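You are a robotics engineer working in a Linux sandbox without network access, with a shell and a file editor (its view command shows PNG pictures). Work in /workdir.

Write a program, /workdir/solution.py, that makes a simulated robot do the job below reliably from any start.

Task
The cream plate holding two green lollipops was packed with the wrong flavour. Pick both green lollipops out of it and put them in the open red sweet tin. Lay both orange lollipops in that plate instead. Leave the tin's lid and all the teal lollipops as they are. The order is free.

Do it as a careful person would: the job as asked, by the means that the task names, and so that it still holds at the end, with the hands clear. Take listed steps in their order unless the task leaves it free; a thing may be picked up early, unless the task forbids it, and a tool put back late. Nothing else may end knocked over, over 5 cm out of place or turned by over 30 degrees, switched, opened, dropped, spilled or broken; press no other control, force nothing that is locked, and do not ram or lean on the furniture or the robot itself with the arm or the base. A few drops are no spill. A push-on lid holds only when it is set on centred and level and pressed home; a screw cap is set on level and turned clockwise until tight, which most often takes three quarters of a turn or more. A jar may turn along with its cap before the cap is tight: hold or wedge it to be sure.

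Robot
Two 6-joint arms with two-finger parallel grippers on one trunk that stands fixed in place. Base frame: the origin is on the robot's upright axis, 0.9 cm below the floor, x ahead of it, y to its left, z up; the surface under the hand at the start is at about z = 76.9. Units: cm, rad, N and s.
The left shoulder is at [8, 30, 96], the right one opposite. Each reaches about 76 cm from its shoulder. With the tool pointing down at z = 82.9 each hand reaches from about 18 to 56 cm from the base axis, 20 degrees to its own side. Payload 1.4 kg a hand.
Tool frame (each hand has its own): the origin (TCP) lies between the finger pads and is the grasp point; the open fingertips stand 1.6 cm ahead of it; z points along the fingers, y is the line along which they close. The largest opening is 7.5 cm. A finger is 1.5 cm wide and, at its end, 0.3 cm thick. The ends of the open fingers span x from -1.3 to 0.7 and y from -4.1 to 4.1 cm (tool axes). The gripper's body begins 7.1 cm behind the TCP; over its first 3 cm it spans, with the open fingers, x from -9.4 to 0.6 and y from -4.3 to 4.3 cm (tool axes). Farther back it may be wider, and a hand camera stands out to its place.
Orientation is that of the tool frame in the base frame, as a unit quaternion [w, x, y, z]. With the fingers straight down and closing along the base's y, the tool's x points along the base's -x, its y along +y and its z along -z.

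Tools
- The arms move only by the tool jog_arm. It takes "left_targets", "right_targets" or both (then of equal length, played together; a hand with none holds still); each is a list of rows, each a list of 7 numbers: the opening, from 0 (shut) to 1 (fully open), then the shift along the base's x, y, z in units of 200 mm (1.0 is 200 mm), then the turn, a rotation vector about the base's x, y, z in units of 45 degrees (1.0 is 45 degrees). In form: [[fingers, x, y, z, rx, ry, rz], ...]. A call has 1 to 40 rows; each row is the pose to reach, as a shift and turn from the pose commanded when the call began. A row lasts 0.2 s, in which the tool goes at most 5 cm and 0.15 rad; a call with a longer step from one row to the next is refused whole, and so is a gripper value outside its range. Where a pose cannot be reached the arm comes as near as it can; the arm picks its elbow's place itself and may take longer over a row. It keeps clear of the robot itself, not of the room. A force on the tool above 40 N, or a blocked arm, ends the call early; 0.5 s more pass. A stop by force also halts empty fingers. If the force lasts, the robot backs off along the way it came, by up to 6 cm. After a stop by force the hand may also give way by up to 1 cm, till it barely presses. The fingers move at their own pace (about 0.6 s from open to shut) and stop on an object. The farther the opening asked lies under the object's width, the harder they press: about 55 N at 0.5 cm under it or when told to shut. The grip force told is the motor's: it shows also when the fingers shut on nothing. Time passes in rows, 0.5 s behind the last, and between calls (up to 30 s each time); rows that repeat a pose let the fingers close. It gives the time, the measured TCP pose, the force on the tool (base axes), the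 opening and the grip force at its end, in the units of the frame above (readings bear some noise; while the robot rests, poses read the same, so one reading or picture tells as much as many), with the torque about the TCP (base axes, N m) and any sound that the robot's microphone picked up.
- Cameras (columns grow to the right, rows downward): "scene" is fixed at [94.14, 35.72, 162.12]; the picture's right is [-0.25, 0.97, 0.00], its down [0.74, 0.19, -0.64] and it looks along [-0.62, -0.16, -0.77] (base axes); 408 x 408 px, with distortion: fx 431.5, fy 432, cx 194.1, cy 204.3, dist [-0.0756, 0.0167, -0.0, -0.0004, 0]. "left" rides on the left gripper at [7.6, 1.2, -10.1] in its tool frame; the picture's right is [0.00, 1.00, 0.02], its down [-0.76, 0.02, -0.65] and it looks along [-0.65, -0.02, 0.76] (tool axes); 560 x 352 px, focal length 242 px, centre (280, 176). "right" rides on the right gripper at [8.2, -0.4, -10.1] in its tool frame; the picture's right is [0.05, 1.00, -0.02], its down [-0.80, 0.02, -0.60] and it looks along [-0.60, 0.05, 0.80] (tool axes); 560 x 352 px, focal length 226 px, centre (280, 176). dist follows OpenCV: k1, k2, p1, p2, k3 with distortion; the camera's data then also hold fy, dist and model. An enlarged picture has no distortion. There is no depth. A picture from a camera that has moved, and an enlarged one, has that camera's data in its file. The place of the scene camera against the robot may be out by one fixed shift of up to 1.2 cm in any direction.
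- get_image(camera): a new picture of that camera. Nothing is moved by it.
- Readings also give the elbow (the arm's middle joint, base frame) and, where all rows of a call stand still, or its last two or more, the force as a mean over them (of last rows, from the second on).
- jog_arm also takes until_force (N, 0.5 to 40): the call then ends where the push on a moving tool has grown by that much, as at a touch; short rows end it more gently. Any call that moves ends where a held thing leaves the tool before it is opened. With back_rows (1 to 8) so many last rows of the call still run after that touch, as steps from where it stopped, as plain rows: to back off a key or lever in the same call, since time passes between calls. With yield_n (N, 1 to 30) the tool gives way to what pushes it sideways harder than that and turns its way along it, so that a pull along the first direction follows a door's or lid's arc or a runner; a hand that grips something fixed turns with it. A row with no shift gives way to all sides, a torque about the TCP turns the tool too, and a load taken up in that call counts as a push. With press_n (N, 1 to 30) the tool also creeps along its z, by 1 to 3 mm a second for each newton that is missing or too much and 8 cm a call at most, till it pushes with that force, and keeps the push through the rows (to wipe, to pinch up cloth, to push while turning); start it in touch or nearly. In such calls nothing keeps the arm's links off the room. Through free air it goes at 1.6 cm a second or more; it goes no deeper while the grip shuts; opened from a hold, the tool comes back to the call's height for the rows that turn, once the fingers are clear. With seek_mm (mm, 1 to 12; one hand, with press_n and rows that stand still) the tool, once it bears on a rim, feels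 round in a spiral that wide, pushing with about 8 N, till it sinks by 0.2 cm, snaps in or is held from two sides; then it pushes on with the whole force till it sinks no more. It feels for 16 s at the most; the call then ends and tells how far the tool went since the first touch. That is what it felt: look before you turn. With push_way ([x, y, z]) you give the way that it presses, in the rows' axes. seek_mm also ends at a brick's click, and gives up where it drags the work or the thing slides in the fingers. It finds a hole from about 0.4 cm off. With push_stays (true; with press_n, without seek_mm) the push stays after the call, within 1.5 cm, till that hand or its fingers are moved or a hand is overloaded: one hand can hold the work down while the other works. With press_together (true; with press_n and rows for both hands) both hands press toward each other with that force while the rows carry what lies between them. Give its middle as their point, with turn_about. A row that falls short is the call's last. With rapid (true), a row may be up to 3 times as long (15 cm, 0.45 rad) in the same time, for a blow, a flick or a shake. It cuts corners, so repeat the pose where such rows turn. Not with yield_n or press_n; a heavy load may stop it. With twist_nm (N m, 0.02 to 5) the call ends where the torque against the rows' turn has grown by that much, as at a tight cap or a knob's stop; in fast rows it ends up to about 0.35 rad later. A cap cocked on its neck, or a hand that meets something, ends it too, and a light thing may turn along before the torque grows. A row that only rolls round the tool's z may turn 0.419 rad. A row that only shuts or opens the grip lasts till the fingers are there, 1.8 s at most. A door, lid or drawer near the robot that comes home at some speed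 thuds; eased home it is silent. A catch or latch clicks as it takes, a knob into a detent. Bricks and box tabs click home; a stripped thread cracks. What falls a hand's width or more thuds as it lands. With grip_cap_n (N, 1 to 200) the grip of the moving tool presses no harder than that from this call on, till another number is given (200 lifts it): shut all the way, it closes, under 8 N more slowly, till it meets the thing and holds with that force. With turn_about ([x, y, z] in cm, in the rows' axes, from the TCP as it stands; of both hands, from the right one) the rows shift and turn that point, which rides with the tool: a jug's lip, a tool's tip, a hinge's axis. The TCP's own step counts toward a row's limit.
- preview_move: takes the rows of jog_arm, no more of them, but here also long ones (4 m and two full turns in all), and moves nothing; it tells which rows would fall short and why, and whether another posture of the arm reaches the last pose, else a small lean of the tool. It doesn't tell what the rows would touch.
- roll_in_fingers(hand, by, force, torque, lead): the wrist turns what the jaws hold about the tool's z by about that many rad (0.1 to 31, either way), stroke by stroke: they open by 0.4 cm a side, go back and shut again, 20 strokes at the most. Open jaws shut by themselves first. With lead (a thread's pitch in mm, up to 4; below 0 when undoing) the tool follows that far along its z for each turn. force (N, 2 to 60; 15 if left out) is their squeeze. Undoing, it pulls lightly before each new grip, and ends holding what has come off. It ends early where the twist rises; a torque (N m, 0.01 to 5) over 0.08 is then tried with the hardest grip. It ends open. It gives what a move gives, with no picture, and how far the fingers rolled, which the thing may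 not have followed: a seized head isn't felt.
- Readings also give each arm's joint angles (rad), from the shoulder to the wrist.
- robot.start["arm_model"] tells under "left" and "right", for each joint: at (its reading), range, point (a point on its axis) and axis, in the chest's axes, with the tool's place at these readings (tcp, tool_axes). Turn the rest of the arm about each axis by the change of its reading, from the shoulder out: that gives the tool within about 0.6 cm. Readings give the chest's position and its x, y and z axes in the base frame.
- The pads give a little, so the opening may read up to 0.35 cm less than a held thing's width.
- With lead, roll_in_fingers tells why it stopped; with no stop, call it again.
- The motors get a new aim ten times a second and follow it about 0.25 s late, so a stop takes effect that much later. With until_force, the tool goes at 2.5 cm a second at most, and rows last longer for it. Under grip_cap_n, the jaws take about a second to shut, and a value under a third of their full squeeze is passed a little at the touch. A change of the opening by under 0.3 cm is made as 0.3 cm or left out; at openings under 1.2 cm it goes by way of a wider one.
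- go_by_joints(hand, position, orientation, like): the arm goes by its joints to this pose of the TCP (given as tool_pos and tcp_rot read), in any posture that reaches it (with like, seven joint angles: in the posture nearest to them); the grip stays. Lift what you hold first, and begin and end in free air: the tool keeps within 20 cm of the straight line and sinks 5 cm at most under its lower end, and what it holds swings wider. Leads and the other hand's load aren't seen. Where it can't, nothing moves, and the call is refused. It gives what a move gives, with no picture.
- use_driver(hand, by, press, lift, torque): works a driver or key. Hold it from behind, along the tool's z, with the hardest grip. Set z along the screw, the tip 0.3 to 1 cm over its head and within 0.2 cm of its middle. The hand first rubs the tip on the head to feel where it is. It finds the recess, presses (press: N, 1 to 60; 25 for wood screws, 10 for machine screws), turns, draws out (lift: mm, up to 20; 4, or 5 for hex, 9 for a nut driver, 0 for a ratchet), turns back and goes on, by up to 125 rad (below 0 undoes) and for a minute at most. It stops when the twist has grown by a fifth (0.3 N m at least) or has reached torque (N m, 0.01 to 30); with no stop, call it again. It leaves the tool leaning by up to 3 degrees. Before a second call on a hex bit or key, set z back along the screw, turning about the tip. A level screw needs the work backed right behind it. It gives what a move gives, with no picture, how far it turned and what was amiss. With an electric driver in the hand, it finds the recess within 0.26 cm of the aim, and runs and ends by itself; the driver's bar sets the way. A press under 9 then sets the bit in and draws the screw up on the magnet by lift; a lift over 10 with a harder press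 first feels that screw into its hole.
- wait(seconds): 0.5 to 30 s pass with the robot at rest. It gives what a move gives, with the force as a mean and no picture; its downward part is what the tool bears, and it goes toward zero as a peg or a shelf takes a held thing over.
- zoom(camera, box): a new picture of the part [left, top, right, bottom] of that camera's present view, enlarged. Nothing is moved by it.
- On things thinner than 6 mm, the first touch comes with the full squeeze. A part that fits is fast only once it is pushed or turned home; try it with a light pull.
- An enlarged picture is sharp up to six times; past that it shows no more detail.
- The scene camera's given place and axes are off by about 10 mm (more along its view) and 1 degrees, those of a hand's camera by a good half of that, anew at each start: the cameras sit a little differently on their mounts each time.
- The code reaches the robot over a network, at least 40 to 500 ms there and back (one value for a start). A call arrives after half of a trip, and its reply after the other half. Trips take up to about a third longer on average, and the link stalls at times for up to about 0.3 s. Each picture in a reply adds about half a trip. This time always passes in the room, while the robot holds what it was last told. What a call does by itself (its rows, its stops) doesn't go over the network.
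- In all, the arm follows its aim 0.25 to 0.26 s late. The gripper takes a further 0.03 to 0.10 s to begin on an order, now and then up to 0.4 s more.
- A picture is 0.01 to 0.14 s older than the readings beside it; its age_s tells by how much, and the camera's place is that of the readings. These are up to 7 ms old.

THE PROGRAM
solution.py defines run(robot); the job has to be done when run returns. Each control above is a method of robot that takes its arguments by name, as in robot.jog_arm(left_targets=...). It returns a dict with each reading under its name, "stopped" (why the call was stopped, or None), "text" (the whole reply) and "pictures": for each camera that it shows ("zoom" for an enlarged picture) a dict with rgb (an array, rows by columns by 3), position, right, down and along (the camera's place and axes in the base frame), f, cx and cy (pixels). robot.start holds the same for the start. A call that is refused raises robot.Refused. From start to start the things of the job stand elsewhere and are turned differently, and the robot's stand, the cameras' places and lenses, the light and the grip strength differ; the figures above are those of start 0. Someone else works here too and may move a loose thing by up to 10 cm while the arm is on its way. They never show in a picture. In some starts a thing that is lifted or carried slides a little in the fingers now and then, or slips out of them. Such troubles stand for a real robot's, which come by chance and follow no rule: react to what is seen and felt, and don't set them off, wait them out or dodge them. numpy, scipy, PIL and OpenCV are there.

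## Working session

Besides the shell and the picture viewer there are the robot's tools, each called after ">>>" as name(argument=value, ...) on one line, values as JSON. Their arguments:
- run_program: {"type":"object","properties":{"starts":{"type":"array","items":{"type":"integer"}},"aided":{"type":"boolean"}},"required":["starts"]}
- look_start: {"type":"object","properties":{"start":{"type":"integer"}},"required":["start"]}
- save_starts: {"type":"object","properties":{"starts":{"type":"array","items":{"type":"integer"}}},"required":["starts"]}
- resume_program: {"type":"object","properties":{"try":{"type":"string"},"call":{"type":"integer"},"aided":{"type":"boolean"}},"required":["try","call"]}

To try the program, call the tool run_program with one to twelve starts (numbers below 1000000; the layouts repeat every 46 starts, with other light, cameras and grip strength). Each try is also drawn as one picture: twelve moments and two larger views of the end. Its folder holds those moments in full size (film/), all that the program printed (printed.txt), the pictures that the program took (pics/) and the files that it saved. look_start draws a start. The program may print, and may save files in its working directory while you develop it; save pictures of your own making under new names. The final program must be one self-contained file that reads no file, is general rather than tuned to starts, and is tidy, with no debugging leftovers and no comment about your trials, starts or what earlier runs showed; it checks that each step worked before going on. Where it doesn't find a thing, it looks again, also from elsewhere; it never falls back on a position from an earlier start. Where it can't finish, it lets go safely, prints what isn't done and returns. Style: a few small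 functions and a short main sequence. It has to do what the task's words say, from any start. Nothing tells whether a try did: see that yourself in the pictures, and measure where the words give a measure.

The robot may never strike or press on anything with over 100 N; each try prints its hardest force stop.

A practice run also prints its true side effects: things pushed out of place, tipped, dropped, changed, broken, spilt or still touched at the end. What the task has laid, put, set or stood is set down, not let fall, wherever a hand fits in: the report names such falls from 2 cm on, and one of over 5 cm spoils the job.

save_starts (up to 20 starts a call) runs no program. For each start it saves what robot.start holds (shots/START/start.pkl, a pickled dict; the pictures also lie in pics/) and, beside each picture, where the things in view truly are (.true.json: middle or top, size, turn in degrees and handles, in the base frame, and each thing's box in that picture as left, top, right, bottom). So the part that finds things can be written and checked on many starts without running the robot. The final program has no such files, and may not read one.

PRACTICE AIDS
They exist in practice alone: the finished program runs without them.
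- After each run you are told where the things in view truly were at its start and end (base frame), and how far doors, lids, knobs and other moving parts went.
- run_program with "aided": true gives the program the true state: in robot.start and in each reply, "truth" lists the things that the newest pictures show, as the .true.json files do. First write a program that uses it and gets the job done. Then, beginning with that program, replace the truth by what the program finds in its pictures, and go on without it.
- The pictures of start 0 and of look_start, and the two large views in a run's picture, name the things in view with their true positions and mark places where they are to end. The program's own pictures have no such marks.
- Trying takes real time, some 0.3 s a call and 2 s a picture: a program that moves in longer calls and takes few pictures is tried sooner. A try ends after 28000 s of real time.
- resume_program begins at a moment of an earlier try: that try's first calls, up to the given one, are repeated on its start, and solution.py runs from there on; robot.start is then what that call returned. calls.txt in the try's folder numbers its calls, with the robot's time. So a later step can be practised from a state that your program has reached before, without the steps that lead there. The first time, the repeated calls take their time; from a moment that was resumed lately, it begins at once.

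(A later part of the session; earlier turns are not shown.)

```bash
cd /workdir && sed -n 1,520p solution.py
```

```text
"""Moves the green lollipops from the plate into the tin and lays the orange ones in the plate.

Lengths are in cm and angles in rad. A pose is (x, y, z, yaw, pitch, roll); a lollipop's yaw points
from its wrapper to the end of its stick. Lollipops are taken by the stick.
"""
import cv2
import numpy as np
from scipy.spatial.transform import Rotation

UP = np.array([0.0, 0.0, 1.0])
RNG = np.random.default_rng(0)

# The robot. Points on the hand are in the tool frame.
DOWN = np.diag([-1.0, 1.0, -1.0])
SHOULDER = {"left": np.array([6.0, 30.0, 96.0]), "right": np.array([6.0, -30.0, 96.0])}
HOME = {"left": np.array([24.0, 36.0, 100.0]), "right": np.array([24.0, -36.0, 100.0])}
UPPER_ARM, FOREARM, WRIST, STRETCHED, ROLL_LIMIT = 26.4, 25.2, 7.4, 51.0, 2.03
TIP = np.array([0.1, 0.0, 1.6])
TIP_TO_WRIST = np.array([-4.5, 0.0, -18.23])
TIP_TO_CAMERA = np.array([8.0, 0.0, -11.6])
GAZE = np.array([-0.42, 0.0, 0.91])
NARROW, AJAR, WIDE = 2.4, 3.6, 7.5
# Balls (x, y, z, radius) that cover the camera, the gripper's body and the fingers.
HULL = np.array([(8.3, 0, -10.2, 2.0), (4, 0, -11, 1.5)]
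                + [(x, y, -7.1, 0.8) for x in (-9.4, -4.4, 0.6) for y in (-4.5, 0, 4.5)]
                + [(x * s, y * (0.8 + 2.8 * s), 1.6 - 8.7 * s, 0)
                   for x in (-8, 0.7) for y in (-1, 1) for s in (0.3, 0.45, 0.6, 0.75)])

# The things. Places on a lollipop are counted from its middle toward the end of its stick.
HEAD_AT, GRIP_AT, THICKNESS, THICKEST_STICK = -2.15, 2.7, 0.8, 0.33
PLATE_RADIUS, PLATE_HEIGHT = 12.0, 3.4
TIN_RADIUS, TIN_HEIGHT = 7.3, 8.0
PILE_HEIGHT, PILE_OFFSET = 4.4, 1.8
CARRY_HEIGHT = 16.0
# First and last hue in degrees, and the saturations between which a pixel comes to count.
COLOURS = {"orange": (15, 42, 0.4, 0.7), "green": (66, 118, 0.25, 0.55),
           "teal": (165, 215, 0.45, 0.7), "red": (-30, 17, 0.35, 0.6)}
WORK_AREA = np.array([53.0, -3.0, 76.0])


# ---------------------------------------------------------------- geometry

def turn(order, *angles):
    angles = np.stack(np.broadcast_arrays(*angles), -1).astype(float)
    return Rotation.from_euler(order, angles.reshape(-1, len(order))).as_matrix().reshape(angles.shape[:-1] + (3, 3))


def heading(yaw):
    return np.stack([np.cos(yaw), np.sin(yaw), np.zeros_like(yaw)], -1)


def wrap(angle):
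    return (angle + np.pi) % (2 * np.pi) - np.pi


def ramp(x, low, high):
    return np.clip((x - low) / (high - low), 0, 1)


def apart(a, b):
    return np.linalg.norm(a[..., :2] - b[..., :2], axis=-1)


def mismatch(a, b):
    """How far two poses differ in place and yaw."""
    return apart(a, b) + 4 * abs(wrap(a[3] - b[3]))


def at_height(point, z):
    return np.append(point[:2], z)


def along(pose, distance):
    return pose[..., :3] + distance * heading(pose[..., 3])


def grid(middle, half_x, half_y, step):
    x, y = np.meshgrid(np.arange(-half_x, half_x + step / 2, step), np.arange(-half_y, half_y + step / 2, step))
    return middle[:3] + np.stack([x, y, 0 * x], -1)


def hand_rotation(yaw, lean):
    """The tool's axes over a stick of that yaw; a lean is (half turn, forward tilt, side tilt)."""
    lean = np.asarray(lean)
    return turn("ZXY", yaw + lean[..., 0], lean[..., 2], -lean[..., 1]) @ DOWN


def posture(hand, tip, R):
    """Swing, pitch, side and roll angle and the wrist's radius of an arm with its fingertips there."""
    wrist = tip + R @ TIP_TO_WRIST - SHOULDER[hand]
    swing = np.arctan2(wrist[..., 1], wrist[..., 0])
    M = turn("Z", -swing) @ R @ DOWN
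    return np.stack([swing, np.arctan2(M[..., 0, 2], M[..., 2, 2]), np.arcsin(np.clip(-M[..., 1, 2], -1, 1)),
                     np.arctan2(M[..., 1, 0], M[..., 1, 1]), np.hypot(wrist[..., 0], wrist[..., 1])], -1)


def farthest(hand, z, R, pitch):
    """The largest radius of the wrist that the elbow and the wrist's pitch joint allow."""
    height = z + (R @ TIP_TO_WRIST)[..., 2] - SHOULDER[hand][2] + WRIST * np.cos(pitch)
    straight = np.sqrt(np.maximum(STRETCHED ** 2 - height ** 2, 0))
    rise = np.minimum(0.15 - pitch, np.arcsin(np.clip(height / STRETCHED, -1, 1)))
    bent = np.sqrt(np.maximum(UPPER_ARM ** 2 - (height - FOREARM * np.sin(rise)) ** 2, 0)) + FOREARM * np.cos(rise)
    return 2.0 - WRIST * np.sin(pitch) + np.minimum(straight, bent)


def spare_reach(hand, tip, R):
    """How much farther out the wrist could go; far below zero where it can't roll so or meets the parked arm."""
    _, pitch, _, roll, radius = np.moveaxis(posture(hand, tip, R), -1, 0)
    clear = apart(tip + R @ TIP_TO_WRIST, HOME[hand] * (1, -1, 1)) > 23
    possible = clear & (np.abs(roll) < ROLL_LIMIT - 0.08) & (radius > 17)
    return np.where(possible, farthest(hand, tip[..., 2], R, pitch) - radius, -99.0)


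# ---------------------------------------------------------------- seeing

class View:
    """A picture with its camera. What is hidden or out of the picture reads as NaN."""

    def __init__(self, picture, shift=0.0, hidden=None):
        self.rgb = picture["rgb"][..., :3].astype(np.float32) / 255
        if hidden is not None:
            self.rgb[hidden] = np.nan
        self.position = np.array(picture["position"], float) + shift
        self.axes = np.array([picture["right"], picture["down"], picture["along"]], float)
        self.focal = np.array([picture["f"], picture.get("fy", picture["f"])])
        self.centre = np.array([picture["cx"], picture["cy"]]) - 0.5
        self.dist = picture.get("dist", np.zeros(5))

    def project(self, points):
        local = (points - self.position) @ self.axes.T
        xy = local[..., :2] / np.maximum(local[..., 2:], 1e-3)
        r2 = np.minimum((xy ** 2).sum(-1, keepdims=True), 1.5)
        return xy * (1 + self.dist[0] * r2 + self.dist[1] * r2 ** 2) * self.focal + self.centre

    def sample(self, points, image=None):
        pixels = np.clip(self.project(points), -9, 9999).astype(np.float32)
        return cv2.remap(self.rgb if image is None else image, pixels, None, cv2.INTER_LINEAR, borderValue=[np.nan] * 4)

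    def pixels_per_cm(self, point):
        return self.focal[0] / np.linalg.norm(point[:3] - self.position)

    def blurred(self, point, size):
        return cv2.GaussianBlur(self.rgb, (0, 0), max(0.5, size * self.pixels_per_cm(point)))

    def slide(self, points, z):
        """Where the lines of sight to these points are at height z."""
        rays = points - self.position
        return self.position + rays * (z - self.position[2]) / rays[..., 2:]


def likeness(rgb, colour):
    first, last, pale, full = COLOURS[colour]
    hue, saturation, value = cv2.split(cv2.cvtColor(np.nan_to_num(rgb), cv2.COLOR_RGB2HSV))
    saturation *= 1 + 0.3 * ramp(value, 0.9, 1)  # overexposure pales a colour
    inside = (last - first) / 2 - np.abs((hue - (first + last) / 2 + 180) % 360 - 180)
    like = ramp(inside, -5, 2) * ramp(saturation, pale, full) * ramp(value, 0.05, 0.12)
    return np.where(np.isnan(rgb[..., 0]), np.float32(np.nan), like)


def placed(poses, points):
    return poses[:, None, :3] + points @ turn("ZYX", *poses[:, 3:].T).transpose(0, 2, 1)


def fit(view, score, guess, spread, rounds=20, tries=200):
    """Cross-entropy search for the pose that scores best. Height is searched along the line of sight."""
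    ray = guess[:3] - view.position
    axes = np.diag(np.array(spread, float))
    axes[2, :2] = spread[2] * ray[:2] / min(ray[2], -0.3 * np.linalg.norm(ray))
    mean, cov = np.zeros(6), np.eye(6)
    for _ in range(rounds):
        steps = RNG.multivariate_normal(mean, cov, tries)
        scores = score(guess + steps @ axes) - 0.01 * (steps[:, [2, 4, 5]] ** 2).sum(1)
        best = steps[np.argsort(-scores)[:tries // 10]]
        cov = 0.5 * cov + 0.5 * (best - mean).T @ (best - mean) / len(best)
        mean = best.mean(0)
    pose = guess + mean @ axes
    return score(pose[None])[0], pose


def lollipop_probes():
    """Rows of eight points: inside and outside the wrapper, on and beside its print, on and beside the stick."""
    s = np.linspace(-1, 1, 8)

    def row(x, y):
        return np.stack(np.broadcast_arrays(x, y, 0 * s), -1)

    def outline(gap):
        return [row(HEAD_AT + side * (3.2 + gap), 2.2 * s) for side in (-1, 1)] + \
               [row(HEAD_AT + 2.7 * s, side * (2.72 + gap)) for side in (-1, 1)]

    def marks(lines, radius):
        return [row(x, width * s) for x, width in zip(lines, (2.3, 1.8, 1.6, 2.3))] + \
               [row(radius * np.cos(2.75 * s + a) - 1.7, radius * np.sin(2.75 * s + a)) for a in (0, 0.4)]

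    points = np.concatenate(outline(-0.15) + outline(-0.9) + outline(0.15) + outline(0.7)
                            + marks((-4.75, -3.5, -0.4, 0.5), 0.72) + marks((-4.25, -2.85, -0.8, 0.05), 1.05)
                            + [row(3.2 + 1.8 * s, y) for y in (0, -0.33, 0.33)])
    points[:, 2] = 0.4 * ramp(np.abs(points[:, 0] - HEAD_AT), 2.7, 1.2) * ramp(np.abs(points[:, 1]), 2.7, 1.2)
    return points


def lollipop_score(view, colour, near):
    rgb, probes = view.blurred(near, 0.09), lollipop_probes()
    maps = np.dstack([likeness(rgb, colour), np.log(rgb.min(2) + 0.08)])

    def score(poses):
        like, light = np.moveaxis(view.sample(placed(poses, probes), maps).reshape(len(poses), -1, 8, 2), -1, 0)
        wrapper = np.nan_to_num(like[:, :8] - like[:, 8:16], nan=0.2).mean((1, 2))
        marks = np.nan_to_num(np.tanh((light[:, 16:22] - light[:, 22:28]) / 0.3) * like[:, 22:28]).mean((1, 2))
        flanks = np.nan_to_num(np.tanh((light[:, 28:29] - light[:, 29:]) / 0.15)).mean(2)
        return wrapper + 0.6 * marks + 0.2 * np.maximum(flanks.min(1), -0.6 * flanks.max(1))
    return score


def densest(like, ground):
    """The middle of the strongest wrapper-sized patch in a map over a grid of 0.25 cm, or None."""
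    density = cv2.GaussianBlur(like, (0, 0), 6)
    return ground[np.unravel_index(density.argmax(), density.shape)] if density.max() > 0.22 else None


def find_lollipops(view, colour, near, reach, doubt, least, bias=lambda pose: 0):
    """Poses of the lollipops of that colour round a place whose height is known to within doubt."""
    ground = grid(near, reach, reach, 0.25)
    like = np.nan_to_num(likeness(view.sample(ground), colour))
    score, found = lollipop_score(view, colour, near), []
    for _ in range(4):
        head = densest(like, ground)
        if head is None:
            break
        spread = (1.2, 1.2, doubt, 0.4, 0.07, 0.07)
        fits = [fit(view, score, np.r_[head - HEAD_AT * heading(yaw), yaw, 0, 0], spread)
                for yaw in np.arange(6) * np.pi / 3]
        quality, pose = max(((quality + bias(pose), pose) for quality, pose in fits), key=lambda result: result[0])
        if quality > least and all(apart(along(pose, HEAD_AT), along(other, HEAD_AT)) > 2 for other in found):
            found.append(pose)
        local = (view.slide(ground, pose[2]) - along(pose, HEAD_AT)) @ turn("Z", pose[3])
        like[(np.abs(local[..., :2]) < (3.8, 3.2)).all(-1) | (apart(ground, head) < 1.5)] = 0
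    return found


ROUND = heading(np.linspace(0, 2 * np.pi, 40, endpoint=False))


def circle(view, foot, radius, z, gap):
    """Points of a level circle, set off to the outside by gap as the camera sees it."""
    points = radius * ROUND + z * UP
    outward = np.cross(points + foot[:3] - view.position, np.cross(UP, ROUND))
    return points + gap * outward / np.linalg.norm(outward, axis=1, keepdims=True)


def contrast(a, b):
    return np.nan_to_num(np.tanh(np.abs(a - b).max(-1) / 0.4), nan=0.3).mean(1)


def tin_score(view, foot):
    """An edge all round the rim, and a red wall on the camera's side."""
    rgb = view.blurred(foot, 0.06)
    maps = np.dstack([likeness(rgb, "red"), np.log(rgb + 0.04)])
    facing = ROUND @ (view.position - foot[:3]) > TIN_RADIUS
    probes = np.concatenate([circle(view, foot, TIN_RADIUS, z, gap)
                             for z in (TIN_HEIGHT, 0) for gap in (-0.15, 0.15, -0.9, 0.9)])

    def score(poses):
        seen = view.sample(placed(poses, probes), maps).reshape(len(poses), -1, len(ROUND), 4)
        red = seen[..., 0][:, :, facing]
        wall = np.nan_to_num(red[:, [1, 3, 4, 6]] - red[:, [0, 2, 5, 7]], nan=0.1).sum((1, 2))
        return wall / (4 * max(facing.sum(), 8)) + contrast(seen[:, 0, :, 1:], seen[:, 1, :, 1:])
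    return score


def plate_score(view, foot):
    """An edge all round the rim, and a dish that is lighter than what lies round it."""
    maps = np.log(view.blurred(foot, 0.08) + 0.04)
    probes = np.concatenate([circle(view, foot, PLATE_RADIUS, PLATE_HEIGHT, gap) for gap in (-0.2, 0.2, 0.8, 2)]
                            + [7.5 * ROUND + 1.8 * UP])

    def score(poses):
        seen = view.sample(placed(poses, probes), maps).reshape(len(poses), -1, len(ROUND), 3)
        light = seen[..., :2].mean(-1)
        dish = np.nan_to_num(np.tanh((light[:, [0, 4, 4]] - light[:, 1:4]) / 0.4), nan=0.2).mean((1, 2))
        return dish + contrast(seen[:, 0], seen[:, 1])
    return score


def find_vessel(view, name, near, reach, doubt, least):
    """The point on the table under the plate's or the tin's middle, within reach (x, y) of a place, or None."""
    scorer, height = (plate_score, PLATE_HEIGHT) if name == "plate" else (tin_score, TIN_HEIGHT)
    seeds = np.pad(grid(near, *reach, 1.0).reshape(-1, 3), ((0, 0), (0, 3)))
    scores, results = scorer(view, near)(seeds), []
    spread = np.array([1, 1, doubt, 0, doubt / 30, doubt / 30])
    while len(results) < 4 and np.isfinite(scores).any():
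        seed = seeds[scores.argmax()]
        scores[apart(seeds, seed) < 3] = -np.inf
        results.append(fit(view, scorer(view, seed), seed, spread, 14))
    pose = max(results, key=lambda result: result[0])[1]
    quality, pose = fit(view, scorer(view, pose), pose, spread / 2, 14)
    return placed(pose[None], height * UP[None])[0, 0] - height * UP if quality > least else None


def off_tin(view, tin, points):
    """How far from the middle of the tin's opening the lines of sight to these points pass."""
    return apart(view.slide(points, tin[2] + TIN_HEIGHT), tin)


def find_pile_yaw(view, tin):
    """The way the sticks in the tin point: away from the side where the teal wrappers are heaped."""
    points = grid(tin + 4 * UP, 7, 7, 0.25)
    points = points[(off_tin(view, tin, points) < 7) & (apart(points, tin) < 7)]
    teal = np.nan_to_num(likeness(view.sample(points[None]), "teal"))[0]
    yaws = np.radians(np.arange(0, 360, 5))
    heaps = ramp(apart(points, tin - PILE_OFFSET * heading(yaws)[:, None]), 4.3, 3.3)
    heaps -= heaps.mean(1, keepdims=True)
    return yaws[np.argmax(heaps @ teal / (np.linalg.norm(heaps, axis=1) + 1e-6))]


def finger_mask(view, tip):
    """The dark shape that rises from the picture's lower edge to the fingertips."""
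    grey = cv2.GaussianBlur(view.rgb.mean(2), (0, 0), 0.7)
    column, row = view.project(tip)
    rows, columns = np.indices(grey.shape)
    wedge = (rows > row - 50) & (np.abs(columns - column) < 130 + np.maximum(rows - row, 0))
    dark = wedge & (grey < 0.55 * np.percentile(grey[wedge & (rows < row + 30)], 70))
    labels = cv2.connectedComponents(dark.astype(np.uint8))[1]
    return dark & np.isin(labels, labels[-1])


def camera_error(view, fingers, tip, R):
    """How far, in the tool frame, a hand's camera sits from its given place, judged by the open fingertips, or None."""
    rows, columns = np.nonzero(fingers)
    rays = []
    for side in (-1, 1):
        finger = np.abs(columns - view.project(tip)[0] - 65 * side) < 65
        if not finger.any():
            return None
        top = rows[finger].min()
        pixel = np.array([columns[finger & (rows < top + 3)].mean(), top])
        rays.append(np.append((pixel - view.centre) / view.focal, 1) @ view.axes @ R)
    lengths = np.linalg.lstsq(np.transpose(rays) * [-1, 1], [0, WIDE + 0.3, 0], rcond=None)[0]
    error = [0.5, 0, 0] - lengths @ rays / 2 - (view.position - tip) @ R
    return error if np.linalg.norm(error) < 2.5 else None


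# ---------------------------------------------------------------- moving

class Arm:
    """One arm, moved by its fingertips: aim and aim_R are what it was told, tip and R what it reads."""

    def __init__(self, robot, hand):
        self.robot, self.hand, self.gap = robot, hand, WIDE
        self.home = HOME[hand]
        self.read(robot.start)
        self.aim, self.aim_R = self.tip, self.R
        self.camera_error, self.masks, self.blocked = np.zeros(3), {}, False

    def read(self, reply):
        self.R = Rotation.from_quat(np.roll(reply[self.hand + "_tcp_rot"], -1)).as_matrix()
        self.tip = reply[self.hand + "_tool_pos"] + self.R @ TIP
        self.opening = reply[self.hand + "_opening"]
        self.push = reply[self.hand + "_wrist_force"][2]

    def play(self, tips, Rs):
        start = self.aim - self.aim_R @ TIP
        rows = [[self.gap / WIDE, *((tip - R @ TIP - start) / 20).tolist(),
                 *(Rotation.from_matrix(R @ self.aim_R.T).as_rotvec() / (np.pi / 4)).tolist()]
                for tip, R in zip(tips, Rs)]
        reply = self.robot.jog_arm(**{self.hand + "_targets": rows})
        self.read(reply)
        self.blocked = bool(reply["stopped"]) and "left the tool" not in reply["stopped"]
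        done = not reply["stopped"] and "out of reach" not in reply["text"]
        self.aim, self.aim_R = (tips[-1], Rs[-1]) if done else (self.tip, self.R)
        return done

    def move(self, tip, R=None, step=3.5):
        """Goes there with the arm's angles changing evenly, or as near as the arm reaches."""
        first = posture(self.hand, self.aim, self.aim_R)
        last = posture(self.hand, tip, self.aim_R if R is None else R)
        last[3] = np.clip(last[3], -ROLL_LIMIT, ROLL_LIMIT)
        swing, pitch, side, roll, radius = np.linspace(first, last, 400).T
        Rs = turn("ZYX", swing, pitch, side) @ turn("Z", roll) @ DOWN
        z = np.linspace(self.aim[2], tip[2], len(Rs))
        beyond = np.maximum(0, radius - farthest(self.hand, z, Rs, pitch))
        radius -= beyond - np.linspace(beyond[0], 0, len(Rs))
        tips = SHOULDER[self.hand] + radius[:, None] * heading(swing) - Rs @ TIP_TO_WRIST
        tips[:, 2] = z
        effort = np.cumsum(np.maximum(np.linalg.norm(np.diff(tips, axis=0), axis=1) / step,
                                      np.abs(last - first)[:4].sum() / len(Rs) / 0.13) + 1e-6)
        rows = 1 + np.searchsorted(effort, np.linspace(0, effort[-1], int(effort[-1]) + 2)[1:])
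        return all(self.play(tips[rows[i:i + 20]], Rs[rows[i:i + 20]]) for i in range(0, len(rows), 20))

    def travel(self, tip, R, height):
        """Goes there by way of a safe height, starting afresh where a move is cut short."""
        for _ in range(3):
            if self.aim[2] > height - 0.5 or self.move(at_height(self.aim, height)):
                break
        for _ in range(3):
            if self.move(at_height(tip, max(tip[2], height)), R) or self.blocked:
                break
        if tip[2] < height and not self.blocked:
            self.move(tip, R)

    def lower(self, tip, depth, gently=False):
        """Steps down on that point until it touches or is so far below it. Tells whether it touched."""
        pushes, stuck = [], 0
        for _ in range(30):
            error = tip - self.tip
            drop = min(depth - error[2], 0.5 if error[2] > -2 else 1.0)
            if drop < 0.1:
                break
            sideways = np.clip(error[:2], -0.7, 0.7) * (0.7 if stuck < 2 else 0)
            if not self.move(self.aim + np.append(sideways, -max(drop, 0.25))):
                break
            stuck = stuck + 1 if tip[2] - error[2] - self.tip[2] < 0.3 else 0
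            pressing = len(pushes) > 1 and self.push > np.median(pushes) + (3 if stuck else 6)
            if pressing or stuck > (1 if gently and error[2] > -1.5 else 5):
                return True
            if not stuck or len(pushes) < 3:
                pushes.append(self.push)
        return False

    def ease_off(self):
        """Rises until the fingertips have just left what they pressed on."""
        pressed = self.tip[2]
        for _ in range(6):
            if self.tip[2] < pressed + 0.25:
                self.move(self.aim + 0.6 * UP)

    def grip(self, gap):
        self.gap = gap
        self.play([self.aim] * 2, [self.aim_R] * 2)

    def holds(self):
        return self.gap == 0 and self.opening > 0.06

    def park(self):
        if self.gap != WIDE or np.linalg.norm(self.aim - self.home) > 1:
            self.travel(self.home, DOWN, self.home[2] - 7)
            self.grip(WIDE)

    def look(self):
        picture = self.robot.get_image(camera=self.hand)["pictures"][self.hand]
        return View(picture, self.R @ self.camera_error, self.masks.get(self.gap))

    def calibrate(self):
        """Looks at its own fingers against the far wall, to learn where the camera sits and what they hide."""
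        for tilt, height in ((1.15, 112), (1.6, 122), (0.9, 108)):
            self.travel(np.array([47, 0.8 * self.home[1], height]), hand_rotation(0, (0, tilt, 0)), self.home[2])
            masks = {}
            for gap in (0, NARROW, AJAR, WIDE):
                self.grip(gap)
                view = self.look()
                fingers = finger_mask(view, self.tip)
                masks[gap] = cv2.dilate(fingers.astype(np.uint8), np.ones((7, 7))) > 0
            error = camera_error(view, fingers, self.tip, self.R)
            if error is not None:
                self.camera_error, self.masks = error, masks
                break
        self.park()


def vantage(point, R, distance, height):
    """Where the fingertips are when the hand's camera sees the point from that distance, clear of the fingers."""
    tip = point[:3] - R @ (TIP_TO_CAMERA + distance * GAZE)
    return at_height(tip, max(tip[2], point[2] + height))


# ---------------------------------------------------------------- planning

LEANS = np.radians([(half_turn, tilt, side) for half_turn in (0, 180) for tilt in (0, 10, 18, 25, 30, 35, 40, 45)
                    for side in (-55, -45, -38, -30, -20, -10, 0, 10, 20, 30, 38, 45, 55)])
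LEAN_COST = (LEANS[:, 1] / 0.5) ** 2 + (LEANS[:, 2] / 0.4) ** 2 + (np.hypot(LEANS[:, 1], LEANS[:, 2]) / 0.62) ** 6
# Fingers that lean far sideways get the stick by their very ends, and may squeeze it out.
PINCH_COST = LEAN_COST + 12 * ramp(np.abs(LEANS[:, 2]), 0.44, 0.66)
# The cost of setting a lollipop down under another lean than it was taken with, which leaves it aslant.
LEAN_CHANGE = np.abs(LEANS[:, None] - LEANS)
SLANT_COST = ((LEAN_CHANGE / (1, 0.17, 0.24)) ** 2).sum(-1) + 100 * (LEAN_CHANGE > (0, 0.27, 0.36)).any(-1)
IMPOSSIBLE = 60


def grip_point(pose):
    return along(pose, GRIP_AT) - THICKNESS / 2 * UP


def crowding(world, tip, R):
    """The cost of having the hand near the table, the plate or the tin, or out beyond the things of the job."""
    points = tip[:, None] + (HULL[:, :3] - TIP) @ R.transpose(0, 2, 1)
    in_vessel = np.any([apart(tip, middle) < radius for middle, radius in world.vessels()], 0)
    table = np.where(in_vessel, np.minimum(world.plate[2], tip[:, 2]), tip[:, 2])
    z, r = points[..., 2] - table[:, None], apart(points, world.plate)
    plate = np.maximum(r - PLATE_RADIUS, z - np.interp(r, (5.5, 8, PLATE_RADIUS), (0.4, 2.1, PLATE_HEIGHT)))
    tin = np.maximum(np.abs(apart(points, world.tin) - TIN_RADIUS), z - TIN_HEIGHT) - 0.4
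    room = (np.minimum(z, np.minimum(plate, tin)) - HULL[:, 3]).min(-1)
    beyond = world.corner[1] - 10 - (points[..., 1] - HULL[:, 3]).min(-1)
    return 1.5 * np.maximum(0, 1.5 - room) ** 2 + 100 * (room < -0.3) + 0.5 * np.maximum(0, beyond)


def reach_costs(world, hand, poses):
    """[pose, lean]: the cost of having the hand at a lollipop's stick, and of lifting it out from there."""
    R = hand_rotation(poses[:, 3, None], LEANS)
    tip = np.broadcast_to(grip_point(poses)[:, None], R.shape[:-1])
    in_tin = apart(tip, world.tin) < TIN_RADIUS
    spare = np.minimum(spare_reach(hand, tip, R), spare_reach(hand, tip + (1.5 + 4 * in_tin[..., None]) * UP, R))
    blind = in_tin & (LEANS[:, 0] == 0)  # without the half turn the wrapper hides the tin from the camera
    cost, within = np.full(spare.shape, 100.0), (spare > 0) & ~blind
    cost[within] = 0.15 * np.maximum(0, 2.5 - spare[within]) ** 2 + crowding(world, tip[within], R[within])
    return cost


def spot_costs(world, hand, spots):
    """[spot, lean]: the cost of setting down there. A spot is (x, y, z, yaw, its own cost)."""
    return reach_costs(world, hand, spots) + spots[:, 4, None] + 0.1 * LEAN_COST


def sight_costs(world, poses):
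    """[pose, lean]: the cost of having the tin or the plate's rim between the hand's camera and a wrapper."""
    rays = hand_rotation(poses[:, 3, None], LEANS) @ GAZE
    points = along(poses, HEAD_AT)[:, None] - np.arange(4, 18, 2)[:, None, None, None] * rays
    depth = np.minimum(TIN_RADIUS - apart(points, world.tin), world.tin[2] + TIN_HEIGHT - points[..., 2])
    covered = world.under_rim(poses)[:, None] * ramp(PLATE_RADIUS - apart(points[0], world.plate), -3, 2)
    return 15 * (ramp(depth.max(0), -1.5, 0.5) + covered)
```

```bash
cd /workdir && sed -n 520,1020p solution.py
```

```text
def carry_costs(world, poses, spots):
    """[pose, hand, lean]: the cost of taking a lollipop with that hand and lean to the best of the spots."""
    costs = [reach_costs(world, hand, poses) + (SLANT_COST + spot_costs(world, hand, spots).min(0)).min(1)
             for hand in SHOULDER]
    hindrance = sight_costs(world, poses) + 45 * world.under_rim(poses)[:, None]
    return np.stack(costs, 1) + hindrance[:, None] + PINCH_COST


def tin_spots(world):
    """Level on top of the pile, wrapper on wrappers."""
    yaws = np.radians(np.arange(0, 360, 10))
    off = np.abs(wrap(yaws - world.pile_yaw))
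    height = PILE_HEIGHT + THICKNESS * (max(0, 2 - len(world.green)) + 0.5)
    heads = world.tin + height * UP - PILE_OFFSET * 0.4 * (heading(world.pile_yaw) + heading(yaws))
    return np.column_stack([heads - HEAD_AT * heading(yaws), yaws, np.minimum((off / 0.5) ** 2 + (off / 0.7) ** 6, 40)])


def overlap(spots, lollipops, discs=(), margin=0.0):
    """How much a lollipop held at each spot runs into other lollipops and (middle, radius) discs."""
    discs = list(discs) + [(along(pose, at), size) for pose in lollipops
                           for at, size in ((HEAD_AT, 3.2), (2.5, 0.5), (4.8, 0.5))]
    total = np.zeros(len(spots))
    for at, size in ((HEAD_AT, 3.2), (GRIP_AT, 1.6), (4.8, 0.8)):
        for middle, radius in discs:
            total += np.maximum(0, size + radius + margin - apart(along(spots, at), middle)) ** 2
    return total


def plate_spots(world):
    """On the plate's floor, to one side of its middle and clear of what lies there."""
    sides, yaws = (values.ravel() for values in np.meshgrid((-3, 0, 3), np.radians(np.arange(0, 360, 15))))
    spots = np.column_stack([world.plate + UP + heading(yaws) / 2 + sides[:, None] * heading(yaws + np.pi / 2), yaws])
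    cost = 2.0 * (sides == 0) + 0.4 * overlap(spots, world.laid())
    return np.column_stack([spots, np.minimum(cost, 10)])


def table_spots(world, goal):
    """On the free table, from where a new grip takes the lollipop on to the goal."""
    yaws = np.radians(np.arange(0, 360, 30))
    spots = np.array([np.append(place, yaw) for place in world.free for yaw in yaws]).reshape(-1, 4)
    cost = 0.5 * overlap(spots, world.green + world.orange, world.vessels(), 3.5)
    cost += 2 + 0.02 * apart(spots, world.plate)
    best = np.argsort(cost)[:300]
    onward = carry_costs(world, spots[best] + (1.5, 0, 0, 0), goal).min((1, 2))
    return np.column_stack([spots[best], cost[best] + onward])


def press_point(world, pose, way):
    """On the wrapper behind the sweet, which the fingertips then push that way, but clear of the plate's rim."""
    head, onward = along(pose, HEAD_AT) + THICKNESS / 2 * UP, way / np.linalg.norm(way)
    if not world.under_rim(pose):
        return head - 1.2 * onward
    point = head - 1.8 * onward
    radius = apart(point, world.plate)
    return point + np.clip(PLATE_RADIUS + 1.7 - radius, 0, 1.5) * at_height(point - world.plate, 0) / radius


def slide_way(world, pose):
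    """The best way to slide a lollipop so that it can be taken more easily, and the cost from there on."""
    if apart(pose, world.plate) < PLATE_RADIUS and not world.under_rim(pose):
        # the plate comes along, and has to stay near its place
        way = at_height(world.plate_place - world.plate, 0) - (3, 0, 0)
        return way, 17 if way[0] < -1.5 and np.linalg.norm(way) < 7 else 100
    ways = 6 * heading(np.radians(np.arange(0, 360, 20)))
    spots = pose[:4] + np.pad(ways, ((0, 0), (0, 1)))
    others = sorted(world.green + world.orange, key=lambda other: apart(other, pose))[1:]
    cost = np.min([reach_costs(world, hand, spots) + PINCH_COST for hand in SHOULDER], (0, 2))
    cost += 5 + 2 * overlap(spots, others, world.vessels(), 1.5)
    if world.under_rim(pose):
        behind = np.array([(along(pose, HEAD_AT) - press_point(world, pose, way)) @ way / 6 for way in ways])
        cost += 100 * (behind < 1.15) + np.maximum(0, ways[:, 0])
    return ways[cost.argmin()], cost.min()


def crosswise(world, hand, pose):
    """The pose turned about its wrapper to lie along the plate's rim, or else across the arm for most reach."""
    head, pivot = along(pose, HEAD_AT), world.plate if world.under_rim(pose) else SHOULDER[hand]
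    yaw = np.arctan2(head[0] - pivot[0], pivot[1] - head[1])
    return np.append(head - HEAD_AT * heading(yaw), yaw)


def slide_costs(world, pose):
    """[hand, lean]: the cost of sliding a lollipop with the fingertips on its wrapper."""
    way, onward = slide_way(world, pose)
    point = press_point(world, pose, way) if world.under_rim(pose) else along(pose, HEAD_AT) + THICKNESS / 2 * UP
    costs = []
    for hand in SHOULDER:
        turned = crosswise(world, hand, pose)
        pressed = turned + np.append(point - grip_point(turned), 0)
        costs.append(reach_costs(world, hand, pressed[None]) + sight_costs(world, turned[None]))
    return np.concatenate(costs) + 0.2 * LEAN_COST + onward


def spots_for(world, colour, place):
    goal = tin_spots(world) if colour == "green" else plate_spots(world)
    return table_spots(world, goal) if place == "table" else goal


def plan_pick(world, colour, pose, last=(None, None, None), loyalty=0.0):
    """The best (hand, lean, place) for that lollipop, or None. The last plan and its hand each cost loyalty less."""
    goal = "tin" if colour == "green" else "plate"
    costs = {goal: carry_costs(world, pose[None], spots_for(world, colour, goal))[0]}
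    if world.free and (costs[goal].min() > 4 or last[2] == "table"):
        costs["table"] = carry_costs(world, pose[None], spots_for(world, colour, "table"))[0]
    if world.under_rim(pose) or all(apart(pose, shoulder) > 55 for shoulder in SHOULDER.values()):
        costs["slide"] = slide_costs(world, pose)
    plans = {}
    for place, rows in costs.items():
        for hand, row in zip(SHOULDER, rows):
            row += sum(1.5 * (SLANT_COST[lean] < 2) for other, lean in world.tried if other == hand)
            plans.update({(hand, lean, place): cost for lean, cost in enumerate(row)})
    best = min(plans, key=lambda plan: plans[plan] - loyalty * (plan == last) - loyalty * (plan[0] == last[0]))
    return best if plans[best] < IMPOSSIBLE else None


def pick_rotation(world, pose, hand, lean, place):
    return hand_rotation((crosswise(world, hand, pose) if place == "slide" else pose)[3], LEANS[lean])


def plan_put(world, hand, lean, spots):
    """The best of the spots for a lollipop held with that lean and the hand's rotation there, or None."""
    costs = spot_costs(world, hand, spots) + SLANT_COST[lean]
    spot, lean = np.unravel_index(costs.argmin(), costs.shape)
    return (spots[spot], hand_rotation(spots[spot, 3], LEANS[lean])) if costs.min() < IMPOSSIBLE else None


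# ---------------------------------------------------------------- surveying

class World:
    """What is known of the table. The greens are those outside the tin; corner is the least x and y of the things."""

    def __init__(self):
        self.plate = self.plate_place = self.tin = self.pile_yaw = self.corner = self.fallen = None
        self.green, self.orange, self.free, self.tried = [], [], [], []
        self.scene_error, self.tinned = np.zeros(3), 0

    def shift(self, error):
        """Moves everything to agree with what a hand's camera has seen, unless a thing itself must have moved."""
        if apart(self.scene_error, -error) < 7.5:
            for point in [self.scene_error, self.corner, self.plate, self.plate_place, self.tin,
                          *self.green, *self.orange, *self.free]:
                point[:3] += error

    def vessels(self):
        return [(self.plate, PLATE_RADIUS), (self.tin, TIN_RADIUS)]

    def in_plate(self, pose):
        return apart(pose, self.plate) < 6.5

    def under_rim(self, poses):
        """Whether a lollipop lies on the table with its wrapper or its stick at the plate's overhanging rim."""
        head, middle, stick = (apart(along(poses, at), self.plate) - PLATE_RADIUS for at in (HEAD_AT, 0, GRIP_AT))
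        return ((head < 2.5) | (stick < 3.3)) & (middle > -3.5) & (poses[..., 2] < self.plate[2] + 2.2)

    def laid(self):
        return [pose for pose in self.orange if self.in_plate(pose) and pose is not self.fallen]

    def note_fall(self, laid):
        """Marks an orange lollipop that has come into the plate besides those laid, to be laid afresh."""
        if len(self.laid()) > len(laid):
            self.fallen = max(self.laid(), key=lambda pose: sum(mismatch(pose, other) for other in laid))

    def all_found(self):
        return self.corner is not None and len(self.green) + self.tinned >= 2 and len(self.orange) >= 2

    def jobs(self):
        if self.fallen is not None:
            return [("orange", self.fallen)]
        jobs = [("green", pose) for pose in self.green]
        if not any(map(self.in_plate, self.green)):
            jobs += [("orange", pose) for pose in self.orange if not self.in_plate(pose)]
        return jobs

    def undone(self):
        checks = (("the plate was not found", self.plate is None), ("the tin was not found", self.tin is None),
                  ("not both green lollipops are known to be in the tin", self.green or self.tinned < 2),
                  ("not both orange lollipops are seen in the plate", len(self.laid()) < 2))
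        return [words for words, failed in checks if failed]


def close_up(robot, camera, shift, view, point):
    """An enlarged picture of the 22 cm round a point."""
    size, half = np.array(view.rgb.shape[1::-1]), 11 * view.pixels_per_cm(point)
    middle = np.clip(view.project(point[:3]), 0, size)
    box = np.clip([middle - half, middle + half], 0, size).astype(int).ravel().tolist()
    return View(robot.zoom(camera=camera, box=box)["pictures"]["zoom"], shift)


def free_places(view, world):
    """Places on the table that are well in view, among the things of the job and clear of the red lid."""
    places = grid(np.array([46, 3, world.plate[2] + THICKNESS / 2]), 10, 45, 5).reshape(-1, 3)
    red = likeness(view.sample(places[:, None] + np.concatenate([radius * ROUND for radius in (2, 4, 6, 8)])), "red")
    return list(places[((red < 0.7).mean(1) > 0.98) & (places[:, :2] > world.corner[:2] + (-7.5, 2)).all(1)
                       & (off_tin(view, world.tin, places) > TIN_RADIUS + 5)])


def settled(view, world, pose):
    """The pose raised onto the plate's rim if it is seen against the plate, where the rim would else hide it."""
    seen_at = view.slide(along(pose, HEAD_AT), world.plate[2] + PLATE_HEIGHT)
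    if world.under_rim(pose) and apart(seen_at, world.plate) < PLATE_RADIUS - 1:
        return np.append(view.slide(pose[:3], world.plate[2] + 3), pose[3:])
    return pose


def look_over(robot, camera, world):
    """Adds to the world what one camera sees on the table. A hand's camera is first made to agree on the plate."""
    shift, doubt, slack = (world.scene_error, 0.2, 0.0) if camera == "scene" else (0.0, 1.0, 4.0)
    picture = robot.get_image(camera=camera)["pictures"][camera]
    if camera != "scene" and world.plate is not None:
        foot = find_vessel(View(picture), "plate", world.plate, (8, 8), doubt, least=1.2)
        shift = shift if foot is None else world.plate - foot
    view, area = View(picture, shift), WORK_AREA + shift
    for name, least in (("plate", 1.05), ("tin", 0.72 if camera == "scene" else 0.85)):
        if camera == "scene" or getattr(world, name) is None:
            foot = find_vessel(view, name, area, (22, 56), doubt, least)
            setattr(world, name, getattr(world, name) if foot is None else foot)
    if world.plate is None or world.tin is None:
        return
    ground = grid(at_height(area, world.plate[2] + THICKNESS), 29, 60, 0.25)
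    for colour, poses in (("green", world.green), ("orange", world.orange)):
        like = np.nan_to_num(likeness(view.sample(ground), colour)) * (off_tin(view, world.tin, ground) > TIN_RADIUS)
        while len(poses) < 2 and (head := densest(like, ground)) is not None:
            least = 0.55 if apart(head, world.plate) < PLATE_RADIUS + 6 else 0.8  # the rim may hide a part
            for pose in find_lollipops(close_up(robot, camera, shift, view, head), colour, head, 8, doubt, least):
                if off_tin(view, world.tin, along(pose, HEAD_AT)) > TIN_RADIUS + slack and \
                        all(apart(along(pose, HEAD_AT), along(other, HEAD_AT)) > 3 + slack / 3 for other in poses):
                    poses.append(settled(view, world, pose))
            like[apart(ground, head) < 7] = 0
    if world.corner is None:
        world.plate_place = world.plate.copy()
        world.corner = np.min([thing[:3] for thing in [world.plate, world.tin] + world.orange], 0)
        world.corner[1] = min(world.corner[1], SHOULDER["right"][1])
        world.pile_yaw = find_pile_yaw(close_up(robot, camera, shift, view, world.tin + 4 * UP), world.tin)
    world.free = world.free or free_places(view, world)


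def survey(robot, arms, world):
    """Looks over the table with the hands out of the way; where something is missing, with the hands' cameras too."""
    for arm in arms.values():
        arm.park()
    world.green, world.orange, world.free, world.plate, world.fallen = [], [], [], None, None
    look_over(robot, "scene", world)
    for arm, scale in [(arm, scale) for scale in ((1.4, 0.4, 1), (1.8, 1.1, 1)) for arm in arms.values()]:
        if world.all_found():
            break
        arm.move(arm.home * scale, hand_rotation(0, (0, 0.4, 0)))
        look_over(robot, arm.hand, world)
        arm.park()


# ---------------------------------------------------------------- carrying

def sight(arm, world, colour, pose):
    """That lollipop as the hand's camera sees it now, or None. One that lies another way has to be seen clearly."""
    def bias(other):
        return 0.07 if abs(wrap(other[3] - pose[3])) < 0.6 else -0.1

    least = 0.6 if world.under_rim(pose) else 0.8
    seen = [other for other in find_lollipops(arm.look(), colour, pose, 13, 2.0, least, bias)
            if apart(other, world.tin) > TIN_RADIUS
            and all(mismatch(other, pose) < mismatch(other, laid) for laid in world.laid())]
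    return min(seen, key=lambda other: mismatch(other, pose), default=None)


def approach(arms, world, colour, pose):
    """Brings a hand over the lollipop, looking and planning until both agree. Gives the plan and the pose seen."""
    plan, close, pose = plan_pick(world, colour, pose), False, pose.copy()
    for looks in range(1, 8):
        if plan is None:
            return None, None
        arm, R = arms[plan[0]], pick_rotation(world, pose, *plan)
        low_finger = WIDE / 2 * abs(R[2, 1])
        if close:
            arm.move(vantage(pose, R, 17, (5 if world.under_rim(pose) else 3) + low_finger), R)
        else:
            for other in arms.values():
                if other is not arm:
                    other.park()
            arm.travel(vantage(pose, R, 24, 9 + low_finger), R, world.plate[2] + 15)
        seen = sight(arm, world, colour, pose)
        if seen is None:
            break
        error = seen[:3] - pose[:3]
        if apart(seen, pose) > 3.5 and world.under_rim(seen) and apart(pose, world.plate) > PLATE_RADIUS:
            sight_plate(arm, world)  # someone may have pushed it there
        elif any(apart(pose, middle) < radius + 5 for middle, radius in world.vessels()):
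            world.shift(error)
        elif apart(seen, pose) < 3.5:
            world.shift(error / 2)
        last, plan = plan, plan_pick(world, colour, seen, plan, loyalty=1.2 * looks)
        steady = plan == last and abs(wrap(seen[3] - pose[3])) < 0.3
        if steady and close and np.linalg.norm(error) < 2:
            return plan, seen
        pose, close = seen, steady and (not close or np.linalg.norm(error) < 4)
    return plan, None


def straddle(arm, colour, pose, R):
    """Sets the open fingertips down astride the stick, anew while they are seen to be off. Gives the pose, or None."""
    low_finger = arm.gap / 2 * abs(R[2, 1])
    offset = at_height(1.1 * R[2, 1] * R[:, 1], low_finger)  # the lower finger has to sweep the stick in
    for _ in range(3):
        point = grip_point(pose) + offset
        arm.move(point + 3.5 * UP, R)
        if not arm.lower(point, 2.5) and arm.tip[2] > point[2] + 1.5:
            return None
        floor = arm.tip[2] - low_finger - 0.7 * abs(R[2, 0])
        view, guess = arm.look(), np.r_[pose[:2], floor + THICKNESS / 2, pose[3:]]
        quality, seen = fit(view, lollipop_score(view, colour, pose), guess, (0.7, 0.7, 0.3, 0.1, 0.03, 0.03))
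        error = (grip_point(seen) + offset - arm.tip) @ turn("Z", pose[3])
        if quality < 0.5:
            break
        pose = seen
        if (np.abs(error[:2]) < (0.8, 0.6)).all():
            break
    return pose


def take(arm, colour, pose, lean, gap):
    """Pinches the stick off the surface and lifts it. Gives the wrapper's middle in the hand, or None."""
    arm.gap, R = gap, hand_rotation(pose[3], LEANS[lean])
    pose = straddle(arm, colour, pose, R)
    if pose is None:
        return None
    for narrower in (1.3, 0):
        rise = (arm.gap - narrower) / 2 * abs(R[2, 1])
        arm.gap = narrower
        arm.move(arm.aim - (0.05 + rise) * UP)
    arm.grip(0)
    if arm.opening > THICKEST_STICK:
        arm.grip(gap)
        return None
    point = grip_point(pose)
    stick = heading(pose[3])
    head = ((along(pose, HEAD_AT) - arm.tip) @ stick * stick + THICKNESS / 2 * UP) @ arm.R
    arm.move(at_height(arm.aim, point[2] + 4), step=2)
    return head if arm.holds() else None


def slide(arm, world, pose, R):
    """Draws a lollipop nearer or out from the plate's rim, with the shut fingertips on its wrapper."""
    way = slide_way(world, pose)[0]
    point, onward = press_point(world, pose, way), way / np.linalg.norm(way)
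    arm.gap = 0
    arm.move(point + 3 * UP, R)
    if arm.lower(point, 2.5):
        arm.move(arm.aim + 0.7 * (way - UP), step=0.7)
        for _ in range(8):
            if (point + way - arm.tip) @ onward > 0.4:
                arm.move(arm.aim + 0.7 * onward)


def droops(arm, view, lean):
    """Whether the wrapper has swung down in the fingers, which turns the stick's pale end out of its place."""
    stick, _, up = (arm.R @ hand_rotation(0, LEANS[lean]).T).T
    rgb = view.sample(arm.tip + 0.3 * up + np.linspace(1.4, 2.1, 8)[:, None, None] * stick
                      + np.linspace(-0.35, 0.35, 11)[:, None] * arm.R[:, 1])
    paleness = np.nan_to_num(rgb.min(-1) / (rgb.max(-1) + 1e-3), nan=1)
    return np.percentile(paleness, 25, axis=0).max() < 0.55


def has_moved(robot, world, place):
    """Looks whether someone has moved the plate or the tin since the survey, and follows it if so."""
    view = View(robot.get_image(camera="scene")["pictures"]["scene"], world.scene_error)
    foot = getattr(world, place)
    seen = find_vessel(view, place, foot, (12, 12), 0.2, least=0.85)
    if seen is None or apart(seen, foot) < 2:
        return False
    for point in [foot] + (world.laid() if place == "plate" else []):
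        point[:3] += seen - foot
    return True


def sight_plate(arm, world):
    """Shifts the world most of the way to where the hand's camera clearly sees the plate. Gives that shift."""
    seen = find_vessel(arm.look(), "plate", world.plate, (7, 7), 1.2, least=1.2)
    error = np.zeros(3) if seen is None else 0.75 * (seen - world.plate)
    world.shift(error)
    return error


def hover(arm, world, colour, lean, place, head):
    """Brings the lollipop over its spot, looking and planning until both agree. Gives spot and rotation, or None."""
    height = CARRY_HEIGHT
    for _ in range(6):
        put = plan_put(world, arm.hand, lean, spots_for(world, colour, place))
        if put is None:
            break
        spot, R = put
        over = at_height(along(spot, HEAD_AT) - R @ head, world.plate[2] + height)
        arm.travel(over, R, over[2])
        if arm.blocked or not arm.holds():
            break
        if place != "table" and height == CARRY_HEIGHT and has_moved(arm.robot, world, place):
            continue
        if place == "plate":
            spot[:3] += sight_plate(arm, world)
        if place != "tin":
            return put
        view = arm.look()
        seen = find_vessel(view, "tin", world.tin, (6, 6), 1.2, least=0.55)
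        if seen is None or droops(arm, view, lean):
            break
        error = seen - world.tin
        world.shift(error)
        world.tin[:], spot[:3] = seen, spot[:3] + error
        if np.linalg.norm(error) < 1.5:
            if height < CARRY_HEIGHT:
                return put
            height = TIN_HEIGHT + 3.5
    return None


def release(arm, world):
    arm.grip(1.6)
    arm.move(at_height(arm.aim, world.plate[2] + 12), step=2)


def set_down(arm, world, spot, R, head):
    """Lays the lollipop on that spot and lets go. Tells whether the hand got there; if not, it holds on."""
    tip, in_tin = along(spot, HEAD_AT) - R @ head, apart(spot, world.tin) < TIN_RADIUS
    if not in_tin:
        tip[2] = max(tip[2], grip_point(spot)[2])
        arm.travel(at_height(tip, world.plate[2] + 6), R, world.plate[2] + CARRY_HEIGHT)
    if not arm.holds() or apart(arm.tip, tip) > 4:
        return False
    if arm.lower(tip, -0.45 if in_tin else 6, gently=in_tin):
        arm.ease_off()
    elif arm.holds() and arm.tip[2] > tip[2] + 1.5:
        return False
    release(arm, world)
    return True


def let_go(arm, world):
    """Lowers what the hand still holds onto whatever is below."""
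    if arm.holds():
        arm.lower(at_height(arm.tip, world.plate[2]), 3)
        release(arm, world)


def carry(arms, world, colour, pose):
    """Takes a lollipop to where it belongs or to the table for a better grip, or else back. Tells if it got there."""
    plan, pose = approach(arms, world, colour, pose)
    if plan is None:
        return False
    hand, lean, place = plan
    world.tried.append((hand, lean))
    arm = arms[hand]
    if pose is None:
        return False
    if place == "slide":
        slide(arm, world, pose, pick_rotation(world, pose, *plan))
        return False
    head = take(arm, colour, pose, lean, NARROW if world.in_plate(pose) and abs(LEANS[lean, 2]) < 0.3 else AJAR)
    if head is None:
        return False
    put = hover(arm, world, colour, lean, place, head)
    done = put is not None and set_down(arm, world, *put, head)
    if not done and arm.holds():
        set_down(arm, world, pose, hand_rotation(pose[3], LEANS[lean]), head)
        let_go(arm, world)
    world.tinned += done and place == "tin"
    return done


def repack(robot, arms, world):
    """Carries one lollipop after another, looking over the table each time to see what is left to do."""
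    misses = 0
    for _ in range(30):
        jobs, laid = world.jobs(), world.laid()
        if not jobs or misses > 14:
            break
        if carry(arms, world, *jobs[misses % len(jobs)]):
            misses, world.tried = 0, []
        else:
            misses += 1
        survey(robot, arms, world)
        if 0 < misses < 6:
            world.note_fall(laid)


def run(robot):
    arms, world = {hand: Arm(robot, hand) for hand in SHOULDER}, World()
    try:
        for arm in arms.values():
            arm.park()
        for arm in arms.values():
            arm.calibrate()
        survey(robot, arms, world)
        repack(robot, arms, world)
    except robot.Refused as refusal:
        print("The robot refused a call:", refusal)
        for arm in arms.values():
            let_go(arm, world)
    print("Not done: " + "; ".join(world.undone()) + "." if world.undone() else "Done.")
```

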